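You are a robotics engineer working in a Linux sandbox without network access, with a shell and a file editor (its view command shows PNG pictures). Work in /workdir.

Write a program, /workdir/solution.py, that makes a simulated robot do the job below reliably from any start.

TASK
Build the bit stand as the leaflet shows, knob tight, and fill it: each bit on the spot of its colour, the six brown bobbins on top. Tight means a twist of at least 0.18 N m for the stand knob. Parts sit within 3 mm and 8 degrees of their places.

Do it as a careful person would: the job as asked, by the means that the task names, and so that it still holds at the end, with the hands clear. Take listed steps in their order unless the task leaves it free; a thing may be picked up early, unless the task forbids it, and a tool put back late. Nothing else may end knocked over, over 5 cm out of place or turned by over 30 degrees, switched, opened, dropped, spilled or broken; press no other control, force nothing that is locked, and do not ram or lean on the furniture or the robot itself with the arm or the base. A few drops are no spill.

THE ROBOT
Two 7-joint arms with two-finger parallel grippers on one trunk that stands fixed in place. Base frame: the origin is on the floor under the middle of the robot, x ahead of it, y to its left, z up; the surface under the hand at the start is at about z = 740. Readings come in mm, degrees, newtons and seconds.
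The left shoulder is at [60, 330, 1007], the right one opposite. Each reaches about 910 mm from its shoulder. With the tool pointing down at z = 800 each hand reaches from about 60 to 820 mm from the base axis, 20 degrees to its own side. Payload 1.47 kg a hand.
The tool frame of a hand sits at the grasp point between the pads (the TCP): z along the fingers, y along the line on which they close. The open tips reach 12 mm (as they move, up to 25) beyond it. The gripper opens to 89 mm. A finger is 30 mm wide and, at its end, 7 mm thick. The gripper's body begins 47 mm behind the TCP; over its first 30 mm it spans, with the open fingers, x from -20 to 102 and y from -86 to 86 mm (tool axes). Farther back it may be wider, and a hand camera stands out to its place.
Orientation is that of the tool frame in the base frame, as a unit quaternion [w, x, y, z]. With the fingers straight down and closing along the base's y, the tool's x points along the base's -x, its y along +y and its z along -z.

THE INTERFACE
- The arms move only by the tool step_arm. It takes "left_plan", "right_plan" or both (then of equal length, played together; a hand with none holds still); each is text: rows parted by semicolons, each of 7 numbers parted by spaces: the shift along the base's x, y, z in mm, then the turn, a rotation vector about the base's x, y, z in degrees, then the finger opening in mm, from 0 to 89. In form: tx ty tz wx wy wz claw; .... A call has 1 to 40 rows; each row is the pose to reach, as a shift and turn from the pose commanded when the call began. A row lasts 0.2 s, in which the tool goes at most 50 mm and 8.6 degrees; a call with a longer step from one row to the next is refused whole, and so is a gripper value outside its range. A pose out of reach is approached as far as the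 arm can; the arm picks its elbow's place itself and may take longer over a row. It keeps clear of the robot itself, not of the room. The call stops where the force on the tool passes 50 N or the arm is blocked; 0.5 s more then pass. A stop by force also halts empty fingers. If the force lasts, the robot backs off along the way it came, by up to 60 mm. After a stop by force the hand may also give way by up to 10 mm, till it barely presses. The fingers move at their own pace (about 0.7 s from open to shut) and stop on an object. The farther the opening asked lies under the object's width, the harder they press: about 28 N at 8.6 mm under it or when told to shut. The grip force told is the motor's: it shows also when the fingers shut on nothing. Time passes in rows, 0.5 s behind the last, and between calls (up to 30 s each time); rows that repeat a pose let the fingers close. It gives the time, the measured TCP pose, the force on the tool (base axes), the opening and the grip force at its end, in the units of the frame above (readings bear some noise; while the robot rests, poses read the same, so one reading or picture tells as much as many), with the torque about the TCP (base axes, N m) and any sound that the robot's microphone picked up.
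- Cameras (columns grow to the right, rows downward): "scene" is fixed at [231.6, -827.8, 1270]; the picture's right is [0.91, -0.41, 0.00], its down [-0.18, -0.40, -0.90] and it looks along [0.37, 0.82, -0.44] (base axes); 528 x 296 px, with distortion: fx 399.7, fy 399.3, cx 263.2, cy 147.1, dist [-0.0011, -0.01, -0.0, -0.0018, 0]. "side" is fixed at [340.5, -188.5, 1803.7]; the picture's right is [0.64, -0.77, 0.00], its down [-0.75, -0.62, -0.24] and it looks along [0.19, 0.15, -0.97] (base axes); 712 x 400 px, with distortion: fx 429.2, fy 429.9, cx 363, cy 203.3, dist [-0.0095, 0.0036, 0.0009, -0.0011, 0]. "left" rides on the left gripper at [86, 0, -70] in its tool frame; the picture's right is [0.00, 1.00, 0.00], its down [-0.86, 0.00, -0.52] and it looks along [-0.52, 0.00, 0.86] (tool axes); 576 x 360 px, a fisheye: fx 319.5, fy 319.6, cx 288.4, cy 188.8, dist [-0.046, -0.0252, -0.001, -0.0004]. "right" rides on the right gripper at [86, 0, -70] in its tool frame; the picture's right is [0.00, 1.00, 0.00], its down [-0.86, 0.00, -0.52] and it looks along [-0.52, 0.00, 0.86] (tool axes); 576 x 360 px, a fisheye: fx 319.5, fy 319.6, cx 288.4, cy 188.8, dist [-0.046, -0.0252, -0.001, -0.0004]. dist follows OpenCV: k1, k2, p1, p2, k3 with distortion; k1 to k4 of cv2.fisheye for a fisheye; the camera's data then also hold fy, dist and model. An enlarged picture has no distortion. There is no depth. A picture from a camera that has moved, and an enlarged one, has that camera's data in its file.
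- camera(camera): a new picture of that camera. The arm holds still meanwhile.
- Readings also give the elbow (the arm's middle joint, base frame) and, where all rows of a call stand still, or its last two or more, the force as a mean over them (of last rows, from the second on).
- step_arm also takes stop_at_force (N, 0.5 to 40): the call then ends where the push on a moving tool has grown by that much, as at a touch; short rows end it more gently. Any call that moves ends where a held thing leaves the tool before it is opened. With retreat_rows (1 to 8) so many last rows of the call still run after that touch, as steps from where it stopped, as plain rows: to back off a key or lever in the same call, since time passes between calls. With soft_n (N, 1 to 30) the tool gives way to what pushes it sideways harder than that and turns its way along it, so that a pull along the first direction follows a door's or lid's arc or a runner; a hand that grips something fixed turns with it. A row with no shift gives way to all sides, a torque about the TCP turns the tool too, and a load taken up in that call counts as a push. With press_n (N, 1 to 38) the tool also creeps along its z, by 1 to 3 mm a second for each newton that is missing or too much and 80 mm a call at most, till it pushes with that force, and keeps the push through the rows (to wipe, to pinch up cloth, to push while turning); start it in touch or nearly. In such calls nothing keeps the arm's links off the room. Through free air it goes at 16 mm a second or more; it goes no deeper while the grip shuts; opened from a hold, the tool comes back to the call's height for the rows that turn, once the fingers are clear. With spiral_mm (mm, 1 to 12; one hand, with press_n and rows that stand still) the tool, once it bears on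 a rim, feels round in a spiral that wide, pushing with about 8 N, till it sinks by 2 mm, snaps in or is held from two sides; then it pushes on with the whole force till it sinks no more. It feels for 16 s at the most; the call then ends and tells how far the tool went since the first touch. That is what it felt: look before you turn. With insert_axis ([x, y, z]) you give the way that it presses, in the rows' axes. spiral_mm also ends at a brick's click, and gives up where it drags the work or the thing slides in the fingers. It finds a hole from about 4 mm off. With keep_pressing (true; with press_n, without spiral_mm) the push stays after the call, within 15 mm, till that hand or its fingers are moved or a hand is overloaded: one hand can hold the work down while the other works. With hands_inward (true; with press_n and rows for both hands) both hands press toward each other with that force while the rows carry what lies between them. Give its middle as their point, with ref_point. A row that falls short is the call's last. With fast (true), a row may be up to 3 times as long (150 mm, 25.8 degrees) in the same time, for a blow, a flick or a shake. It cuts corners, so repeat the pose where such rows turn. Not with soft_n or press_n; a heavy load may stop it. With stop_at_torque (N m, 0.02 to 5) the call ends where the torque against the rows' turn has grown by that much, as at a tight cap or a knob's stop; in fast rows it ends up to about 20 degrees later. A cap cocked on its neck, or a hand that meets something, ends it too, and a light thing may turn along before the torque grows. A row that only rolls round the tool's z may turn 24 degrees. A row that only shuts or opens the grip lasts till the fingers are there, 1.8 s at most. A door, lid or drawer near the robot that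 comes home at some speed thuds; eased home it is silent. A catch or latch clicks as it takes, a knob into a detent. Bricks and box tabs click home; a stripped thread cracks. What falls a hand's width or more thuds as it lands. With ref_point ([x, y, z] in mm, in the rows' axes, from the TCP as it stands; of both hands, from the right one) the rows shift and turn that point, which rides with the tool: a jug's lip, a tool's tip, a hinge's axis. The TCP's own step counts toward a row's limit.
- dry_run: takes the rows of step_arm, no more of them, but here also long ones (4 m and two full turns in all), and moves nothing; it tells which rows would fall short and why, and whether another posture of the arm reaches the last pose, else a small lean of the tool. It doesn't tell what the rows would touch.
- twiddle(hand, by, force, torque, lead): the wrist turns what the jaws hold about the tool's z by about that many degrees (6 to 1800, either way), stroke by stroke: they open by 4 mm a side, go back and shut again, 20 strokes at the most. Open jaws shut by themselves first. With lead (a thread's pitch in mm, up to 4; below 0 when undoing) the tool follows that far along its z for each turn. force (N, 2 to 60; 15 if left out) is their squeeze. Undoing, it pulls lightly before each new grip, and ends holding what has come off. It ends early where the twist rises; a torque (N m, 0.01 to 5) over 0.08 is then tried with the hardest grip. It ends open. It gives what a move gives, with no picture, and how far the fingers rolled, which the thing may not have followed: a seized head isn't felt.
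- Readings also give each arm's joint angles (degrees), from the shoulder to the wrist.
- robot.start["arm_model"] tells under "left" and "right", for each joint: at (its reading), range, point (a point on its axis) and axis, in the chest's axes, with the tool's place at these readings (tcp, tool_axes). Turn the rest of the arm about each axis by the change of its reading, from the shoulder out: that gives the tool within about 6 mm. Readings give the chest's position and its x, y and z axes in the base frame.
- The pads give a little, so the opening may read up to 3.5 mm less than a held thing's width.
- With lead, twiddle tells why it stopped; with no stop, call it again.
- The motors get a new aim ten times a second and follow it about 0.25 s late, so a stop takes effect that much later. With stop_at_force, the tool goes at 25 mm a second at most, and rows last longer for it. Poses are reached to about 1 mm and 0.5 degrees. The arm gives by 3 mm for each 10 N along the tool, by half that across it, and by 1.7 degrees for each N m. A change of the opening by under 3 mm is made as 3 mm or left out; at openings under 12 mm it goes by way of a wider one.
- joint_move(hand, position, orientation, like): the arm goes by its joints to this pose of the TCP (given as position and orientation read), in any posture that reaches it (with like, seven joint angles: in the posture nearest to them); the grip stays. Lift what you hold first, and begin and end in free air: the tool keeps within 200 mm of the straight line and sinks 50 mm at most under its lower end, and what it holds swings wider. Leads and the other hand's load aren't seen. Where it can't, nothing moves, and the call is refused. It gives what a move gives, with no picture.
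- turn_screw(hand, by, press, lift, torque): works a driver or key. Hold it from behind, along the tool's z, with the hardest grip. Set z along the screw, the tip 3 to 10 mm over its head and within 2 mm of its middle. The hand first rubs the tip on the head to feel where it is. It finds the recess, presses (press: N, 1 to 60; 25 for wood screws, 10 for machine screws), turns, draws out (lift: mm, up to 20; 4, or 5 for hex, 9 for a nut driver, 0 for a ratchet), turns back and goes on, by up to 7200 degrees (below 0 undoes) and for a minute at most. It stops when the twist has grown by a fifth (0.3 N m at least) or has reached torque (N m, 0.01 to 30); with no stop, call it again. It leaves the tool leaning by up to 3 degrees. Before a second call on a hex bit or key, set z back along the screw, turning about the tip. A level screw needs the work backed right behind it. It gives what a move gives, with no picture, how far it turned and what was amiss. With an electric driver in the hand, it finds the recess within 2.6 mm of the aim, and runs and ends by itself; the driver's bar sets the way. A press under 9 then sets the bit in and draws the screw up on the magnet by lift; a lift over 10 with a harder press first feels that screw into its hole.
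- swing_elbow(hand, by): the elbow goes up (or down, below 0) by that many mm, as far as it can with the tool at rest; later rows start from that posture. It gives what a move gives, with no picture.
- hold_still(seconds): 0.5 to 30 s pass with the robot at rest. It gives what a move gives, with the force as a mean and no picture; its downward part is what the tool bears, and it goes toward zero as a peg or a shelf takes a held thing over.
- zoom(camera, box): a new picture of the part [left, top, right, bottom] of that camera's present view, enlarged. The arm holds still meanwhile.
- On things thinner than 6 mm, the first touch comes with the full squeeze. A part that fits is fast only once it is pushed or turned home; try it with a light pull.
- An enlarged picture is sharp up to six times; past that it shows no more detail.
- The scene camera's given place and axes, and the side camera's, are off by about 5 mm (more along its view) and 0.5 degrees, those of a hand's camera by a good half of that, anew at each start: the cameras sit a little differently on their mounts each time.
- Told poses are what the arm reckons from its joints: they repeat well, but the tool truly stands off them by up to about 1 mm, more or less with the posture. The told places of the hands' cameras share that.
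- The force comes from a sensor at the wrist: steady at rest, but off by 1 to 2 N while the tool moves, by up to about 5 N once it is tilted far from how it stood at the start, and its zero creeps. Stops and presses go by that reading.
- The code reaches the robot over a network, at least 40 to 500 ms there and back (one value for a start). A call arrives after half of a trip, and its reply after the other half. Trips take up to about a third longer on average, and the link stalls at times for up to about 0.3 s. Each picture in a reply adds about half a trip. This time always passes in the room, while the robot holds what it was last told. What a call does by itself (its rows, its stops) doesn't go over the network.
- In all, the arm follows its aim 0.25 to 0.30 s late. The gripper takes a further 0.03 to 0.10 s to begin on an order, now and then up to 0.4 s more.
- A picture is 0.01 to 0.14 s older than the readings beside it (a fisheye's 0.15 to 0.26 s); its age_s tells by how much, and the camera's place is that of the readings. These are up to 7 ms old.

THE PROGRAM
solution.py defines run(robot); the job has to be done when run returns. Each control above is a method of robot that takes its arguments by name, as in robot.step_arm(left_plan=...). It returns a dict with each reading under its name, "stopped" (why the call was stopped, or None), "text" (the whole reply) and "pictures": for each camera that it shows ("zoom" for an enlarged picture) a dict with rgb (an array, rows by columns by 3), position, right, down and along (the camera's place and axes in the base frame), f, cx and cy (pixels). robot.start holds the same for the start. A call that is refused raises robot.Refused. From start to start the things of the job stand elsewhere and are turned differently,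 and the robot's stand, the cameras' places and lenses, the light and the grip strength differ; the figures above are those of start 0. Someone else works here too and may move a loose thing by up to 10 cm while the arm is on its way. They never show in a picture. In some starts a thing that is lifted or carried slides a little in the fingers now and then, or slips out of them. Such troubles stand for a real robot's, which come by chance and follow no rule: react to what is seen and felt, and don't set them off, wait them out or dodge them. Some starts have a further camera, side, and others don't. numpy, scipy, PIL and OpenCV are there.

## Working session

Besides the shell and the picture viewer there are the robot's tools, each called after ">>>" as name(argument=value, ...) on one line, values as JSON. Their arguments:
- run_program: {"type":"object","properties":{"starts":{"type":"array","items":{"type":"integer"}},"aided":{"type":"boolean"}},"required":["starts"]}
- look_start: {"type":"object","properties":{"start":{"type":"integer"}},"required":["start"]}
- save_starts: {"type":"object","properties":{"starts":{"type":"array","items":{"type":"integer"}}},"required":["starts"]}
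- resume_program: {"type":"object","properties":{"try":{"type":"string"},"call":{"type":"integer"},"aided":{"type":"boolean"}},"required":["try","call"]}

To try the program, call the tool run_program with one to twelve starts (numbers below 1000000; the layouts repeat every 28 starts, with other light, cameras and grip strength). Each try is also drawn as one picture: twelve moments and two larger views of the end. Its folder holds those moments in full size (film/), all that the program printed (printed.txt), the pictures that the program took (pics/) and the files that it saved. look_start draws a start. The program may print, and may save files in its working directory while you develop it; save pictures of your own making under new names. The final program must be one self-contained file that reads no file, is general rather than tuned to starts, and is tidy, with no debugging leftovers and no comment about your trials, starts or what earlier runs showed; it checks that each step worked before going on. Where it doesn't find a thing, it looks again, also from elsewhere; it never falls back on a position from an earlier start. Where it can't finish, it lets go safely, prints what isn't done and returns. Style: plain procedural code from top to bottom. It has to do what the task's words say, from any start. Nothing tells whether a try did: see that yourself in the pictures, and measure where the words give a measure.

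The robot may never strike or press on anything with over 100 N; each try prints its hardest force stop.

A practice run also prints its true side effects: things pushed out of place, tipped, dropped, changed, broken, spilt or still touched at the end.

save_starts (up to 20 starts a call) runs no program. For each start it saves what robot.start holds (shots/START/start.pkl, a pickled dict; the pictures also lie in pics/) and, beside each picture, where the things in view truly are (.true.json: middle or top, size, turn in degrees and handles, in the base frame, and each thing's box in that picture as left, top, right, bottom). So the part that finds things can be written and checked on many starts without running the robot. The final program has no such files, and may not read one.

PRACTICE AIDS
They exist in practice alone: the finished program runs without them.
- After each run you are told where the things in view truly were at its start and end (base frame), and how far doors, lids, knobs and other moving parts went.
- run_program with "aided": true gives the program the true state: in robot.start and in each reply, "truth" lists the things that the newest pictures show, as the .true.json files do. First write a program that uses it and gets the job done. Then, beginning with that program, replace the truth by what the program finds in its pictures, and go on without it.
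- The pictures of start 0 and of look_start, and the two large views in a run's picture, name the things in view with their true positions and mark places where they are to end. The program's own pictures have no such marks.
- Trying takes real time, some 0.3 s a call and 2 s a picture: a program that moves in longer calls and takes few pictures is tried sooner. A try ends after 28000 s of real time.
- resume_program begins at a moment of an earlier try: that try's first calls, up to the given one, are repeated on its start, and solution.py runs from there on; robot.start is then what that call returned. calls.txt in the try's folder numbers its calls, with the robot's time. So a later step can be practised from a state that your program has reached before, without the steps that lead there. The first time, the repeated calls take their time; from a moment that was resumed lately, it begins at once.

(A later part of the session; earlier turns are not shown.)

```bash
cd /workdir; ls; wc -l src/*; cat trial.py dev.py build.py
```

```text
__pycache__
build.py
dd.py
dev.py
eng.py
exp1.py
exp2.py
kin.py
lg.py
lib0.py
main.py
mm.py
montage.py
off.py
pics
runs
shots
solution.py
src
start0
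t1.py
t10.py
t11.py
t12.py
t13.py
t14.py
t15.py
t16.py
t17.py
t18.py
t2.py
t3.py
t4.py
t5.py
t6.py
t7.py
t8.py
t9.py
t_base.py
t_kin.py
t_prof.py
t_surv.py
tmp
trial.py
  106 src/a_head.py
  197 src/b_arm.py
  175 src/c_eye.py
   84 src/d_models.py
  301 src/e_scene.py
  168 src/f_survey.py
  302 src/g_plan.py
  349 src/h_act.py
   92 src/i_job.py
 1774 total
"dev wrapper around main: logs, keeps annotated pictures and a pickle of state per call"
import sys; sys.path.insert(0,'/workdir')
from dev import *
import dev, main as M, copy
OPT={}
def nice(x):
    if isinstance(x,M.Record): return '<'+' '.join(f'{k}={nice(v) if k!="R" else nice(v[:,2])}' for k,v in vars(x).items() if k in('kind','p','R','score','lean','station','hand'))+'>'
    if isinstance(x,(list,tuple)): return '['+', '.join(nice(v) for v in x[:8])+']'
    if isinstance(x,float): return '%.2f'%x
    if isinstance(x,np.ndarray) and x.shape==(3,3): return 'z'+str(x[:,2])
    return str(x)
def hook(robot):
    depth=[0]; pend=[]
    def flush():
        while pend:
            v,name=pend.pop(0); keep(name,v.dbg); del v.dbg
    look0=M.look
    def look(hand,target,span,**k):
        v=look0(hand,target,span,**k); v.n=robot.n; v.box=[rgb_of(v)]; v.name=f'{robot.n:04d}_{sys._getframe(1).f_code.co_name}'; save(v); return v
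    def save(v):
        os.makedirs('dbg',exist_ok=True); cv2.imwrite(f'dbg/{v.name}.jpg',v.box[0],[cv2.IMWRITE_JPEG_QUALITY,85])
    M.look=look
    fit0=M.fit
    def fit(views,shape,p,R,ways,screens=(),scales=(1,.3,.1)):
        r=fit0(views,shape,p,R,ways,screens,scales); who=sys._getframe(1).f_code.co_name
        if who=='refit': who=sys._getframe(2).f_code.co_name
        if who not in('detect','find_tier','<genexpr>','find_slab','find_leaflet'):
            print(f'      fit {who} n{[v.n for v in views][-3:]} d{r[0]-p} t{M.turn_between(R,r[1])} s{r[2]:.2f}')
            v=views[-1]; v.k=getattr(v,'k',0)+1; draw(v,shape,r[0],r[1],v.box[0],[(0,255,0),(0,0,255),(255,255,0),(255,0,255)][(v.k-1)%4],screens); save(v)
        return r
    M.fit=fit
    def wrap(name,after=None):
        f=getattr(M,name)
        def g(*a,**k):
            t=time.time(); r=f(*a,**k); 
            if after: after(r,a,time.time()-t)
            return r
        setattr(M,name,g)
    def stock(r,a,t):
        print(f'   stock {t:.1f}s',' '.join(f'{p.kind}{p.score*100:.0f}@{p.p[0]:.0f},{p.p[1]:.0f},{p.p[2]:.0f}/{p.R[2,2]:.1f}' for p in r if p.score>.55))
        for v in a[0]:
            for p in r:
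                if p.score>.55: draw(v,M.SHAPES[p.kind],p.p,p.R,v.box[0])
            save(v)
    wrap('take_stock',stock)
    wrap('plan_fitting',lambda r,a,t:print(f'   plan_fitting {t:.1f}s',nice(a[0]),nice(r)))
    wrap('plan_shifting',lambda r,a,t:print(f'   plan_shifting {t:.1f}s',nice(r)))
    wrap('check_grip',lambda r,a,t:print('      grip',nice(M.rig.grip)))
    wrap('calibrate_on_base',lambda r,a,t:print('   cal',a[0],M.rig.offset[a[0]],M.rig.wood[a[0]],r))
    w0=M.work_on
    def work_on(job):
        print(f'=== {job.name} call {robot.n} t{M.rig.readings["t"]:.0f} real {time.time()-T0:.0f} cpu {time.process_time():.0f}')
        os.makedirs('state',exist_ok=True); pickle.dump((vars(M.world),{k:v for k,v in vars(M.rig).items() if k in('offset','wood','claw','grip')}),open(f'state/{robot.n}.pkl','wb'))
        return w0(job)
    M.work_on=work_on
def run(robot):
    global T0; T0=time.time()
    robot=begin(robot); hook(robot)
    try: (OPT.get('main') or M.run)(robot)
    except Exception: print(traceback.format_exc())
    print(f'END calls {robot.n} real {time.time()-T0:.0f} cpu {time.process_time():.0f}')
"dev harness: logs calls, keeps views"
import sys,os,time,pickle,traceback
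import numpy as np,cv2
import main as M
from off import draw,rgb_of
np.set_printoptions(precision=2,suppress=True,linewidth=220)
class Proxy:
    def __init__(s,r): s._r=r; s.start=r.start; s.Refused=r.Refused; s.n=0; s.verbose=True
    def __getattr__(s,name):
        f=getattr(s._r,name)
        def g(**k):
            t=time.time(); s.n+=1
            try: r=f(**k)
            except s.Refused as e:
                print(f'   #{s.n} {name} REFUSED {e}'); s.n-=1; raise
            h=k.get('hand') or k.get('camera') or ('left' if 'left_plan' in k else 'right' if 'right_plan' in k else None)
            if name not in('zoom','hold_still','camera','dry_run') and s.verbose:
                o={a:b for a,b in k.items() if a not in('hand','left_plan','right_plan','orientation','like','position')}
                n=k[h+'_plan'].count(';')+1 if name=='step_arm' else ''
                print(f"   #{s.n} {name} {h[0]}{n} {o or ''} t{r['t']:.0f} p{np.array(r[h+'_position'])} w{r[h+'_grip_width']} g{r[h+'_gripper_force']} F{np.array(r[h+'_ft_force'])} J{np.array(r[h+'_joint angles']).round().astype(int)}",('STOP '+str(r['stopped'])) if r['stopped'] else '', '|'.join(l for l in r['text'].split('\n') if not l.startswith(('left_','right_','t:','chest','stopped','stops so','hardest')) and 'joints allow' not in l)[:400])
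            return r
        return g
def begin(robot):
    tag=os.path.basename(os.getcwd())
    sys.stdout=open('log.txt','w',buffering=1)
    return Proxy(robot)
def keep(name,im):
    os.makedirs('dbg',exist_ok=True); keep.n=getattr(keep,'n',0)+1
    cv2.imwrite(f'dbg/{keep.n:03d}_{name}.jpg',im,[cv2.IMWRITE_JPEG_QUALITY,90])
NAME={'barrel stone':'pink','bullet stone':'orange','ball stone':'blue','cup stone':'green','saucer stone':'grey','felt cone':'white','rubber point':'black','bristle wheel':'yellow','flap wheel':'red','buffing wheel':'purple','sanding bobbin':'brown'}
def true_pose(t):
    a=np.radians(t['yaw']-90); tl=np.radians(t['tilt']); z=np.array([np.cos(a)*np.sin(tl),np.sin(a)*np.sin(tl),np.cos(tl)])
    return np.array(t['centre'])-z*t['size'][2]/2,M.frame(z)
def truths(s):
    import glob,json
    seen={}
    for f in glob.glob(f'/workdir/shots/{s}/**/*.true.json',recursive=True):
        d=json.load(open(f))
        for t in (d if isinstance(d,list) else d['things']): seen[t['name'],tuple(t['centre'])]=t
    return list(seen.values())
def start_no(): return int(os.path.basename(os.getcwd()).split('start')[1].split('_')[0])
import glob
open('/workdir/main.py','w').write(''.join(open(f).read() for f in sorted(glob.glob('/workdir/src/[a-z]_*.py'))))
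```

```bash
cd /workdir; cat src/a_head.py src/b_arm.py
```

```text
"""Builds the bit stand and fills it. Lengths are in mm, angles in degrees, poses are (position, rotation matrix)."""
from types import SimpleNamespace as Record

import cv2
import numpy as np
from scipy.optimize import least_squares
from scipy.spatial.transform import Rotation

cv2.setNumThreads(1)

HANDS = ("left", "right")
UP = np.array([0.0, 0.0, 1.0])
TABLE = 740.0
CRUISE = 975.0  # height of the TCP for long moves

rig = Record()  # the robot, its latest readings and its calibration
world = Record()  # what is known about the things on the table


class Setback(Exception):
    """A step did not work out; its caller looks again and repeats it."""


class Surprise(Setback):
    """The stand, or something else in the hand's way, is not where it was thought to be."""


# ---------------------------------------------------------------- geometry

def length(v):
    return np.linalg.norm(v, axis=-1)


def unit(v):
    v = np.asarray(v, float)
    return v / np.maximum(length(v), 1e-9)[..., None]


def turn(vector):
    return Rotation.from_rotvec(np.array(vector, float), degrees=True).as_matrix()


def turn_between(old, new):
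    return Rotation.from_matrix(new @ np.swapaxes(old, -1, -2)).as_rotvec(degrees=True)


def spin(angle):
    return turn(np.multiply.outer(angle, UP))


def heading(angle):
    return spin(angle)[..., 0]


def azimuth(v):
    return np.degrees(np.arctan2(v[..., 1], v[..., 0]))


def wrap(angle, period=360.0):
    return (angle + period / 2) % period - period / 2


def flat(v):
    return np.asarray(v, float) * [1, 1, 0]


def at_height(point, z):
    return flat(point) + z * UP


def frame(z, x=(1, 0.12, 0.05)):
    """The rotation with this z axis whose x axis is nearest to x."""
    z = unit(z)
    x = unit(x - z * np.sum(z * x, -1, keepdims=True))
    return np.stack([x, np.cross(z, x), z], -1)


def ring(radius, z, centre=(0, 0), count=32):
    return radius * heading(np.arange(count) * 360 / count) + [centre[0], centre[1], z]


def solid(profile, centre=(0, 0), count=32):
    """Points on a convex turned body; the profile lists (height, radius)."""
    return np.vstack([ring(radius, z, centre, count) for z, radius in profile])


def changed(record, **fields):
    return Record(**{**vars(record), **fields})


def placed(thing, points):
    """Points of a thing's own frame in the frame that its pose is given in."""
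    return points @ thing.R.T + thing.p


def within(p, R, thing):
    """The thing with its pose given in the frame (p, R)."""
    return changed(thing, p=(thing.p - p) @ R, R=R.T @ thing.R)


def out_of(p, R, thing):
    return changed(thing, p=p + R @ thing.p, R=R @ thing.R)


def grid(*axes):
    return np.stack(np.meshgrid(*axes, indexing="ij"), -1)


# ---------------------------------------------------------------- arms

def connect(robot):
    start = robot.start
    rig.robot, rig.readings, rig.grip, rig.busy = robot, dict(start), None, None
    rig.claw = {hand: min(start[hand + "_grip_width"], 89) for hand in HANDS}
    rig.lens = {hand: start["pictures"].get(hand) or robot.camera(camera=hand)["pictures"][hand] for hand in HANDS}
    rig.offset = {hand: np.zeros(6) for hand in HANDS}
    rig.wood = {hand: np.array([0.14, -0.25]) for hand in HANDS}
    rig.arm = {}
    chest, chest_axes = np.array(start["chest position"]), np.array(start["chest axes"])
    for hand in HANDS:
        model = start["arm_model"][hand]
        rig.arm[hand] = Record(
            at=np.array(model["at"]), range=np.array(model["range"]), points=chest + model["point"] @ chest_axes,
            axes=unit(model["axis"] @ chest_axes), tcp=chest + model["tcp"] @ chest_axes,
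            tool=(model["tool_axes"] @ chest_axes).T)


def shoulder(hand):
    return rig.arm[hand].points[0]


def side_of(hand):
    return 1 if hand == "left" else -1


def other(hand):
    return "left" if hand == "right" else "right"


def pose(hand):
    w, x, y, z = rig.readings[hand + "_orientation"]
    return np.array(rig.readings[hand + "_position"], float), Rotation.from_quat([x, y, z, w]).as_matrix()


def opening(hand):
    return rig.readings[hand + "_grip_width"]


def forward(hand, joints):
    """For rows of joint angles: the tool's poses, and a point and an axis for every joint."""
    arm = rig.arm[hand]
    turns = turn(((joints - arm.at)[..., None] * arm.axes).reshape(-1, 3)).reshape(-1, 7, 3, 3)
    R, shift = np.tile(np.eye(3), (len(joints), 1, 1)), 0
    points, axes = [], []
    for i in range(7):
        points.append(R @ arm.points[i] + shift)
        axes.append(R @ arm.axes[i])
        R = R @ turns[:, i]
        shift = points[i] - R @ arm.points[i]
    return R @ arm.tcp + shift, R @ arm.tool, np.stack(points, 1), np.stack(axes, 1)


def postures(hand, p, R):
    """Elbow-up joint angles for rows of tool poses, and how many degrees each leaves to spare (below 0: out of reach)."""
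    arm = rig.arm[hand]
    p, R = np.reshape(p, (-1, 3)), np.reshape(R, (-1, 3, 3))
    joints = np.tile([0.0, 15, 0, 100, 0, 55, 0], (len(p), 1))
    joints[:, 0] = arm.axes[0, 2] * azimuth(p - 247 * R[:, :, 2] - shoulder(hand))
    stiffness = np.array([0, 0, 0.3, 0, 0.1, 0])
    for i in range(32):
        tcp, tool, points, axes = forward(hand, joints)
        miss = np.hstack([(p - tcp) / 300, np.cross(tool[:, :, 2], R[:, :, 2])])
        swing = np.cross(tool[:, None, :, 2], np.cross(axes, tool[:, None, :, 2]))
        J = np.concatenate([np.cross(axes, tcp[:, None] - points) / 300, swing], 2)[:, :6]
        JJ = J @ J.transpose(0, 2, 1)
        pull = -np.radians(joints[:, :6]) * stiffness * (i < 24)
        wish = J @ miss[..., None] + 1e-3 * pull[..., None]
        change = np.degrees(np.linalg.solve(JJ + 1e-3 * np.eye(6), wish)[..., 0])
        joints[:, :6] += change * np.minimum(1, 20 / (np.abs(change).max(1, keepdims=True) + 1e-9))
    tcp, tool, points, axes = forward(hand, joints)
    joints[:, 6] = np.sum(turn_between(tool, R) * axes[:, 6], 1)
    spare = np.minimum(joints - arm.range[:, 0], arm.range[:, 1] - joints).min(1)
    elbow, wrist = ((points[:, i] - shoulder(hand)) * [1, side_of(hand), 1] for i in (3, 5))
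    behind = np.where(elbow[:, 0] < 30, 32 - elbow[:, 1], 99)  # the elbow stays off what is behind and beside the shoulder
    across = (wrist[:, 1] + 580) / 3  # and the wrist off the other arm
    spare = np.min([spare, joints[:, 3] - 27, behind, across], 0)
    missed = (length(p - tcp) > 1) | (np.sum(tool[:, :, 2] * R[:, :, 2], 1) < 0.9999)
    return joints, np.where(missed, -99, spare)


def command(name, **arguments):
    try:
        reply = getattr(rig.robot, name)(**arguments)
    except rig.robot.Refused as refusal:
        raise Setback(f"{name} was refused: {refusal}")
    rig.readings.update(reply)
    return reply


def play(hand, rows, **options):
    """Plays rows of (shift, turn) at the present opening; tells why the call stopped, if it did."""
    plan = "; ".join(" ".join(f"{v:.3f}" for v in [*row, rig.claw[hand]]) for row in rows)
    stopped = command("step_arm", **{hand + "_plan": plan}, **options)["stopped"]
    if stopped and "left the tool" in stopped:
        raise Setback("the part slipped out of the fingers")
    return stopped


def arrive(hand, p, stopped):
    if stopped or length(pose(hand)[0] - p) > 6:
        raise Surprise(f"the {hand} hand did not get where it was sent")


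def rows_to(hand, p, R=None, stride=40.0):
    p0, R0 = pose(hand)
    whole = np.r_[p - p0, np.zeros(3) if R is None else turn_between(R0, R)]
    count = int(np.clip(np.ceil(max(length(whole[:3]) / stride, length(whole[3:]) / 8)), 1, 40))
    return np.outer(np.arange(1, count + 1) / count, whole)


def glide(hand, p, R=None, **options):
    """Moves the tool along a straight line."""
    arrive(hand, p, play(hand, rows_to(hand, p, R), **options))


def nudge(hand, shift, **options):
    glide(hand, pose(hand)[0] + shift, **options)


def feel_down(hand, depth, force=3, **options):
    """Lowers the tool till it touches; tells how far it went."""
    before = pose(hand)[0]
    play(hand, rows_to(hand, before - depth * UP, stride=max(2, depth / 12)), stop_at_force=force, **options)
    return (before - pose(hand)[0])[2]


def set_claw(hand, width):
    rig.claw[hand] = float(np.clip(width, 0, 89))
    play(hand, np.zeros((3, 6)))


def swing(hand, goal, p=None, R=None, splits=3):
    """Goes to a posture by the joints. Where the tool would sag or stray on the way, goes by a raised halfway posture."""
    path = np.linspace(rig.readings[hand + "_joint angles"], goal, 11)
    tcps, tools = forward(hand, path)[:2]
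    strays = tcps - np.linspace(tcps[0], tcps[-1], 11)
    if splits == 0 or (strays[:, 2].min() > -30 and length(strays).max() < 150):
        x, y, z, w = Rotation.from_matrix(tools[-1] if R is None else R).as_quat().tolist()
        position = (tcps[-1] if p is None else p).tolist()
        try:
            stopped = command("joint_move", hand=hand, position=position, orientation=[w, x, y, z], like=goal.tolist())["stopped"]
        except Setback:
            if splits == 0:
                raise
        else:
            if stopped:
                raise Setback(f"the {hand} arm was stopped on its way")
            return
    halfways = path[5] + np.outer(np.arange(-20, 21), [0, 0.6, 0, 0.8, 0, 0, 0])
    swing(hand, halfways[np.abs(forward(hand, halfways)[0][:, 2] - tcps[[0, -1], 2].mean() - 15).argmin()], splits=splits - 1)
    swing(hand, goal, p, R, splits - 1)


def joint_move(hand, p, R):
    joints, spare = postures(hand, p, R)
    if spare[0] < 3:
        raise Setback(f"a pose is out of the {hand} arm's reach")
    swing(hand, joints[0], p, R)


def above(hand, p, R, share=1.0):
    """The point at this share of the way from a pose up to cruising height; nearer to the shoulder where the arm would be stretched."""
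    top = p + share * np.maximum(CRUISE - p[..., 2:], 0) * UP
    low, high = (point - 247 * R[..., 2] - shoulder(hand) for point in (p, top))
    return top - np.clip(length(high) - np.maximum(length(low), 700), 0, 40)[..., None] * unit(flat(high))


def climb(hand, p, R, shares, **options):
    """Follows the way up from a pose, or down to it."""
    points = np.array([above(hand, p, R, share) for share in shares])
    arrive(hand, points[-1], play(hand, np.c_[points - pose(hand)[0], 0 * points], **options))


def rise(hand):
    if pose(hand)[0][2] < CRUISE - 15:
        climb(hand, *pose(hand), np.linspace(0, 1, 7)[1:])


def park(hand):
    p = np.array([420, 500 * side_of(hand), 1020])
    if length(pose(hand)[0] - p) > 20:
        rise(hand)
        joint_move(hand, p, frame([0.5, 0, -0.86], UP))


def travel(hand, p, R):
    """Goes up, over and carefully down to a pose, with the other arm out of the way unless it is at work."""
    if rig.busy != other(hand):
        park(other(hand))
    rise(hand)
    joint_move(hand, above(hand, p, R), R)
    if p[2] < CRUISE - 1:
        climb(hand, p, R, np.linspace(1, 0, 7)[1:], stop_at_force=5)
```

```bash
cd /workdir; cat src/c_eye.py src/d_models.py
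```

```text
# ---------------------------------------------------------------- hand cameras

CAMERA_AT = np.array([86.3, 0.0, -69.8])
CAMERA_AXES = frame([-0.517, 0, 0.856], [0, 1, 0])


def camera_pose(eye, target, outward):
    """The tool pose that puts the camera at eye, looking at target, with the fingers on the side opposite to outward."""
    along = unit(target - eye)
    R = frame(along, np.cross(along, outward)) @ CAMERA_AXES.T
    return eye - R @ CAMERA_AT, R


def look(hand, target, span, wait=0.6):
    """An enlarged picture that shows about span mm around the target."""
    if wait:
        command("hold_still", seconds=wait)
    p, R = pose(hand)
    lens = rig.lens[hand]
    x, y, z = ray = (R.T @ (target - p) - CAMERA_AT - rig.offset[hand][:3]) @ CAMERA_AXES
    angle = np.arctan2(np.hypot(x, y), z)
    radius = lens["f"] * angle * (1 + lens["dist"][0] * angle ** 2 + lens["dist"][1] * angle ** 4)
    half = int(np.clip(lens["f"] * np.arctan(span / 2 / length(ray)), 40, 170))
    height, width = lens["rgb"].shape[:2]
    middle = np.clip([lens["cx"], lens["cy"]] + radius * unit([x, y]), half, [width - half, height - half])
    u, v = (int(c) for c in middle)
    picture = command("zoom", camera=hand, box=[u - half, v - half, u + half, v + half])["pictures"]["zoom"]
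    return view_of(picture, hand)


def view_of(picture, hand):
    image = np.log(cv2.GaussianBlur(picture["rgb"].astype(np.float32), (0, 0), 0.9) + 12)
    tool = np.array([picture["right"], picture["down"], picture["along"]], float).T @ CAMERA_AXES.T
    view = mounted(Record(hand=hand, image=image, level=np.median(image[::8, ::8].mean(2)), f=picture["f"], tool=tool,
                          centre=np.array([picture["cx"], picture["cy"]]), tcp=picture["position"] - tool @ CAMERA_AT))
    clear = np.ones(image.shape[:2], np.uint8)
    for points, _ in finger_shape(opening(hand)):
        finger = np.vstack([points, points + [0, 10 * np.sign(points[0, 1]), -30]])
        cv2.fillConvexPoly(clear, cv2.convexHull(project(view, view.tcp + finger @ tool.T).astype(np.int32)), 0)
    view.clear = cv2.erode(clear, np.ones((5, 5)))
    return view


def mounted(view, offset=None):
    """The view from a camera that sits off its told place by a shift and a turn in the tool's axes."""
    offset = rig.offset[view.hand] if offset is None else offset
    return changed(view, eye=view.tcp + view.tool @ (CAMERA_AT + offset[:3]), axes=(view.tool @ turn(offset[3:]) @ CAMERA_AXES).T)


def project(view, points):
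    c = (points - view.eye) @ view.axes.T
    return c[..., :2] / np.maximum(c[..., 2:], 1) * view.f + view.centre


def inside(view, pixels, margin=3):
    """Whether pixels lie in the picture and clear of the fingers."""
    nearest = np.clip(pixels, margin, np.array(view.clear.shape[::-1]) - 1 - margin)
    return (nearest == pixels).all(-1) & (view.clear[nearest[..., 1].astype(int), nearest[..., 0].astype(int)] > 0)


def sample(image, pixels):
    pixels = pixels.astype(np.float32)
    return cv2.remap(image, pixels[..., 0], pixels[..., 1], cv2.INTER_LINEAR, borderMode=cv2.BORDER_REPLICATE)


# ---------------------------------------------------------------- fitting a shape's outline to pictures
# A shape is a list of convex parts (points, rank). A part of rank above 0 hides the outlines of parts of no higher rank.

def hull(view, points):
    pixels = project(view, points)
    order = cv2.convexHull(pixels.astype(np.float32), returnPoints=False)[:, 0]
    order = np.append(order, order[0])
    sides = np.diff(pixels[order], axis=0)
    return Record(points=points[order], pixels=pixels[order], sides=length(sides) + 1e-9, normals=unit(sides[:, ::-1] * [1, -1]),
                  low=pixels.min(0), high=pixels.max(0))


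def covers(part, pixels):
    return (pixels @ part.normals.T - np.sum(part.pixels[:-1] * part.normals, 1)).max(1) < 1.5


def outline(view, shape, p, R, screens=()):
    """Points along a shape's visible outline, denser where it bends, and its normals in the picture. Screens stand before it."""
    parts = [(hull(view, points @ R.T + p), rank) for points, rank in shape]
    blocks = parts + [(hull(view, points), np.inf) for points in screens]
    found_points, found_normals = [], []
    for part, rank in parts:
        bends = length(np.roll(part.normals, 1, 0) - np.roll(part.normals, -1, 0))
        weights = part.sides + bends * part.sides.sum() / 30
        ends = np.cumsum(weights)
        along = np.arange(1, ends[-1], max(3, ends[-1] / 300))
        k = np.searchsorted(ends, along)
        share = ((ends[k] - along) / weights[k])[:, None]
        points = part.points[k] * share + part.points[k + 1] * (1 - share)
        pixels = project(view, points)
        keep = inside(view, pixels)
        for block, block_rank in blocks:
            if block is not part and block_rank >= max(rank, 1) and (block.low < part.high).all() and (block.high > part.low).all():
                keep &= ~covers(block, pixels)
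        found_points.append(points[keep])
        found_normals.append(part.normals[k][keep])
    return np.vstack(found_points), np.vstack(found_normals)


def edge_profiles(view, points, normals, reach):
    """How clear (0 to 1) an edge along the outline is, at every half pixel across it."""
    steps = np.arange(-reach - 1, reach + 1.01, 0.5)
    line = project(view, points)[:, None] + steps[None, :, None] * normals[:, None]
    tangents = (normals[:, ::-1] * [1, -1])[:, None]
    before, here, after = (sample(view.image, line + k * tangents) for k in (-1.5, 0, 1.5))
    mean = (before + here + after) / 3
    strength = np.maximum(length(mean[:, 4:] - mean[:, :-4]) / 2 - 0.7 * length(after - before)[:, 2:-2] / 3, 0)
    return strength / (strength + 0.04)


def outline_motion(view, points, normals, pivot):
    """The pixels that outline points move along their normals for each mm of shift and degree of turn."""
    c = (points - view.eye) @ view.axes.T
    gain = np.c_[normals, -np.sum(normals * c[:, :2], 1) / c[:, 2]] * (view.f / c[:, 2:]) @ view.axes
    return np.c_[gain, np.radians(np.cross(points - pivot, gain))]


def profile_at(profiles, offsets):
    rows, width = profiles.shape
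    columns = np.clip(np.rint(offsets * 2 + (width - 1) / 2).astype(np.int32), 0, width - 1)
    return profiles.ravel()[columns + np.arange(rows) * width]


def nearest_edges(profiles, offsets):
    rows, width = np.arange(len(profiles)), profiles.shape[1]
    steps = (np.arange(width) - (width - 1) / 2) / 2
    k = np.clip((profiles * np.exp(-0.5 * ((steps - offsets[:, None]) / 1.5) ** 2)).argmax(1), 2, width - 3)
    for _ in range(2):
        left, here, right = profiles[rows, k - 1], profiles[rows, k], profiles[rows, k + 1]
        k = np.clip(k + (right > here) - (left > np.maximum(here, right)), 2, width - 3)
    left, here, right = profiles[rows, k - 2], profiles[rows, k], profiles[rows, k + 2]
    return steps[k] + np.clip(0.5 * (left - right) / np.minimum(left - 2 * here + right, -1e-4), -0.5, 0.5), here


def freedom(shifts=(0, 0, 0), turns=(0, 0, 0), axes=np.eye(3)):
    """The ways in which a fit may change a pose, each by its likely amount, along and about the given axes."""
    return np.array([np.r_[axes[:, i] * s, 0, 0, 0] for i, s in enumerate(shifts) if s]
                    + [np.r_[0, 0, 0, axes[:, i] * a] for i, a in enumerate(turns) if a])


def fit(views, shape, p, R, ways, screens=(), scales=(1, 0.3, 0.1)):
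    """The pose near (p, R) in which the shape's outline lies best on edges in all views, and how well it does (0 to 1)."""
    chance = np.random.default_rng(0)
    total, score = np.zeros(len(ways)), 0.0
    for scale in scales:
        traces = [(view, *outline(view, shape, p, R, screens)) for view in views]
        if sum(len(points) for _, points, _ in traces) < 20:
            return p, R, 0.0
        motion = np.vstack([outline_motion(*trace, p) for trace in traces]) @ ways.T
        reach = int(np.clip(2.5 * scale * length(motion).max() + 3, 5, 80))
        profiles = np.vstack([edge_profiles(*trace, reach) for trace in traces if len(trace[1])])
        some = slice(None, None, max(1, len(motion) // 250))
        change, spread = np.zeros(len(ways)), np.eye(len(ways)) * scale ** 2
        blur = scale * np.sqrt(np.mean(length(motion) ** 2))
        while blur > 0.7:
            blurred = cv2.GaussianBlur(profiles[some], (0, 0), sigmaX=max(0.6 * blur, 1), sigmaY=0.01)
            trials = np.vstack([change, chance.multivariate_normal(change, spread, 500)])
            merit = profile_at(blurred, trials @ motion[some].T).mean(1) - 0.003 * length(trials + total) ** 2
            best = trials[np.argsort(-merit)[:25]]
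            change, spread, blur = best[:5].mean(0), 0.6 * np.cov(best.T) + 0.25 * spread, 0.62 * blur
        for _ in range(3):
            edges, clarity = nearest_edges(profiles, motion @ change)
            weight = clarity ** 2 / (1 + ((edges - motion @ change) / 0.7) ** 2)
            change = np.linalg.solve(motion.T @ (weight[:, None] * motion) + np.eye(len(ways)), motion.T @ (weight * edges) - total)
        total += change
        p, R = p + change @ ways[:, :3], turn(change @ ways[:, 3:]) @ R
        score = float(profile_at(profiles, motion @ change).mean())
    return p, R, score


# ---------------------------------------------------------------- shapes of the parts and of the hand
# Every part is a turned body. Its frame sits on its axis at its waist, with z upward as assembled.

SHANK = 1.45  # radius
HEADS = {  # (height above the shank's tip, radius)
    "grey": [(32, 11), (39, 11), (41, 3)],
    "green": [(30, 5.4), (42, 9.7)],
    "blue": [(36.1 + 7.9 * np.sin(a), 7.9 * np.cos(a)) for a in np.radians(np.arange(-75, 91, 15))],
    "orange": [(28, 6.5), (38, 6.5), (41.5, 5.9), (44.5, 4.5), (48, 1.3)],
    "pink": [(30, 8), (42, 8), (42.7, 3)],
    "purple": [(32, 9.5), (34, 11), (39, 11), (41, 9.5)],
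    "red": [(31, 10.1), (42, 10.1)],
    "yellow": [(33, 11.1), (41, 11.1)],
    "black": [(27.1, 6), (42.3, 6), (47.1, 2.8)],
    "white": [(28, 7), (36, 7), (48, 1.4)],
    "brown": [(29.1, 6.5), (42, 6.5)],
}
LOWER_BITS = ("grey", "green", "blue", "orange", "pink", "purple", "red", "yellow", "black", "white")  # the leaflet's order
SPOTS = ("white", "black", "yellow", "red", "purple", "pink", "orange", "blue", "green", "grey")  # anticlockwise from above
BASE_RADIUS, BASE_THICKNESS, SOCKET_HEIGHT, ROD_HEIGHT, THREAD_PITCH = 90.0, 21.3, 12.3, 98.5, 1.25
MAT_THICKNESS, RACK_THICKNESS = 9.0, 4.0
BASE_SOCKETS = ring(66, 0, count=10)
TIER_SOCKETS = ring(34.3, 11, count=6)
SEATS = {"spacer": 0.0, "tier": 30.0, "knob": 87.7}  # heights above the base's top

SHANK_PROFILE = [(0, 0.65), (0.4, 1.15), (1.2, SHANK)]
PROFILES = {colour: [SHANK_PROFILE + [(head[0][0], SHANK)], head] for colour, head in HEADS.items()}
PROFILES["spacer"] = [[(0, 14.5), (0.5, 15), (29.5, 15), (30, 14.5)]]
PROFILES["tier"] = [[(0, 45), (11, 45)], [(11, 10.9), (57.7, 10.9)]]
PROFILES["knob"] = [[(0, 11.2), (18.3, 11.2)], [(18.3, 15.1), (28, 15.1), (33.5, 9)]]
FACES = {  # circles on the end faces: (the way they face, height, radius)
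    "spacer": [(1, 30, 14.5), (1, 30, 5.2), (-1, 0, 14.5), (-1, 0, 5.2)],
    "tier": [(1, 57.7, 10.9), (1, 57.7, 5)],
    "knob": [(1, 33.5, 9), (-1, 0, 11.2), (-1, 0, 4.2)],
}
WAIST = {"grey": 35.5, "green": 40.5, "blue": 36.1, "orange": 34, "pink": 36, "purple": 36.5, "red": 36.5, "yellow": 37,
         "black": 34.7, "white": 32.5, "brown": 35.5, "spacer": 15, "tier": 46, "knob": 23}  # height at which a part is gripped
PROFILES = {kind: [np.array(profile) - [WAIST[kind], 0] for profile in profiles] for kind, profiles in PROFILES.items()}
SHADES = {"grey": (-0.6, 0.25), "white": (0.25, 2), "black": (-3, -0.55), "brown": (-1.2, 0.5), "spacer": (-3, 0.1), "knob": (-3, 0.1)}
TINTS = {"grey": (-0.17, 0.24), "green": (-0.6, -0.12), "blue": (-0.51, 0.62), "orange": (0.36, -0.37), "pink": (0.26, 0.33),
         "purple": (0.17, 0.76), "red": (0.7, 0.1), "yellow": (0.01, -0.79), "black": (-0.17, 0.26), "white": (-0.15, 0.19),
         "brown": (0.22, -0.09), "spacer": (0.16, 0.03), "knob": (0.16, 0.03)}  # log red and blue over green, against the base's wood


def socket_shape(foot):
    top = foot[2] + SOCKET_HEIGHT
    return [(solid([(foot[2], 4.9), (top - 0.5, 4.9), (top, 4.4)], foot, 20), 2), (ring(3.05, top, foot, 20), 3)]


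def sockets_shape(feet):
    return [part for foot in feet for part in socket_shape(foot)]


def slab(size, z):
    return grid([-size[0] / 2, size[0] / 2], [-size[1] / 2, size[1] / 2], [z]).reshape(-1, 3)


SHAPES = {kind: [(solid(profile), rank + 1) for rank, profile in enumerate(profiles)] for kind, profiles in PROFILES.items()}
SHAPES["tier"] += sockets_shape(TIER_SOCKETS - WAIST["tier"] * UP)
BASE_SHAPE = [(ring(14.4, 0, foot), 0) for foot in BASE_SOCKETS] + sockets_shape(BASE_SOCKETS)
ROD_SHAPE = [(solid([(0, 4), (ROD_HEIGHT - 1, 4), (ROD_HEIGHT, 3)]), 3)]
MAT_SIZE, LEAFLET_SIZE, LEAFLET_LEAN = (310, 761), (297, 420), 20
RACKS = [((88, 204), grid([-26.8, 26.8], np.arange(-2, 3) * 42.3, [0]).reshape(-1, 3)),  # size, posts
         ((82, 115), grid([-24.7, 24.7], np.arange(-1, 2) * 42.4, [0]).reshape(-1, 3))]


def finger_drop(width):
    """How much less far the fingers reach at this opening than when nearly shut."""
    return 54.9 - np.sqrt(55 ** 2 - (width / 2 - 9) ** 2)


def finger_shape(width):
    shape = []
    for half, inner, outer, back, front, corner in ((15, 0, 2, -13.5, 23.5, 3), (16, 2, 7, -15.5, 25, 4)):
        arc = corner * heading(np.arange(0, 91, 22.5))[:, :2]
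        quarter = arc + [half - corner, (front - back) / 2 - corner]
        rim = np.vstack([quarter * signs for signs in ((1, 1), (1, -1), (-1, 1), (-1, -1))])
        rim[:, 1] += (front + back) / 2 - finger_drop(width)
        for side in (-1, 1):
            faces = [np.insert(rim, 1, side * (width / 2 + y), 1) for y in (inner, outer)]
            shape.append((np.vstack(faces), 2 if inner == 0 else 1))
    return shape
```

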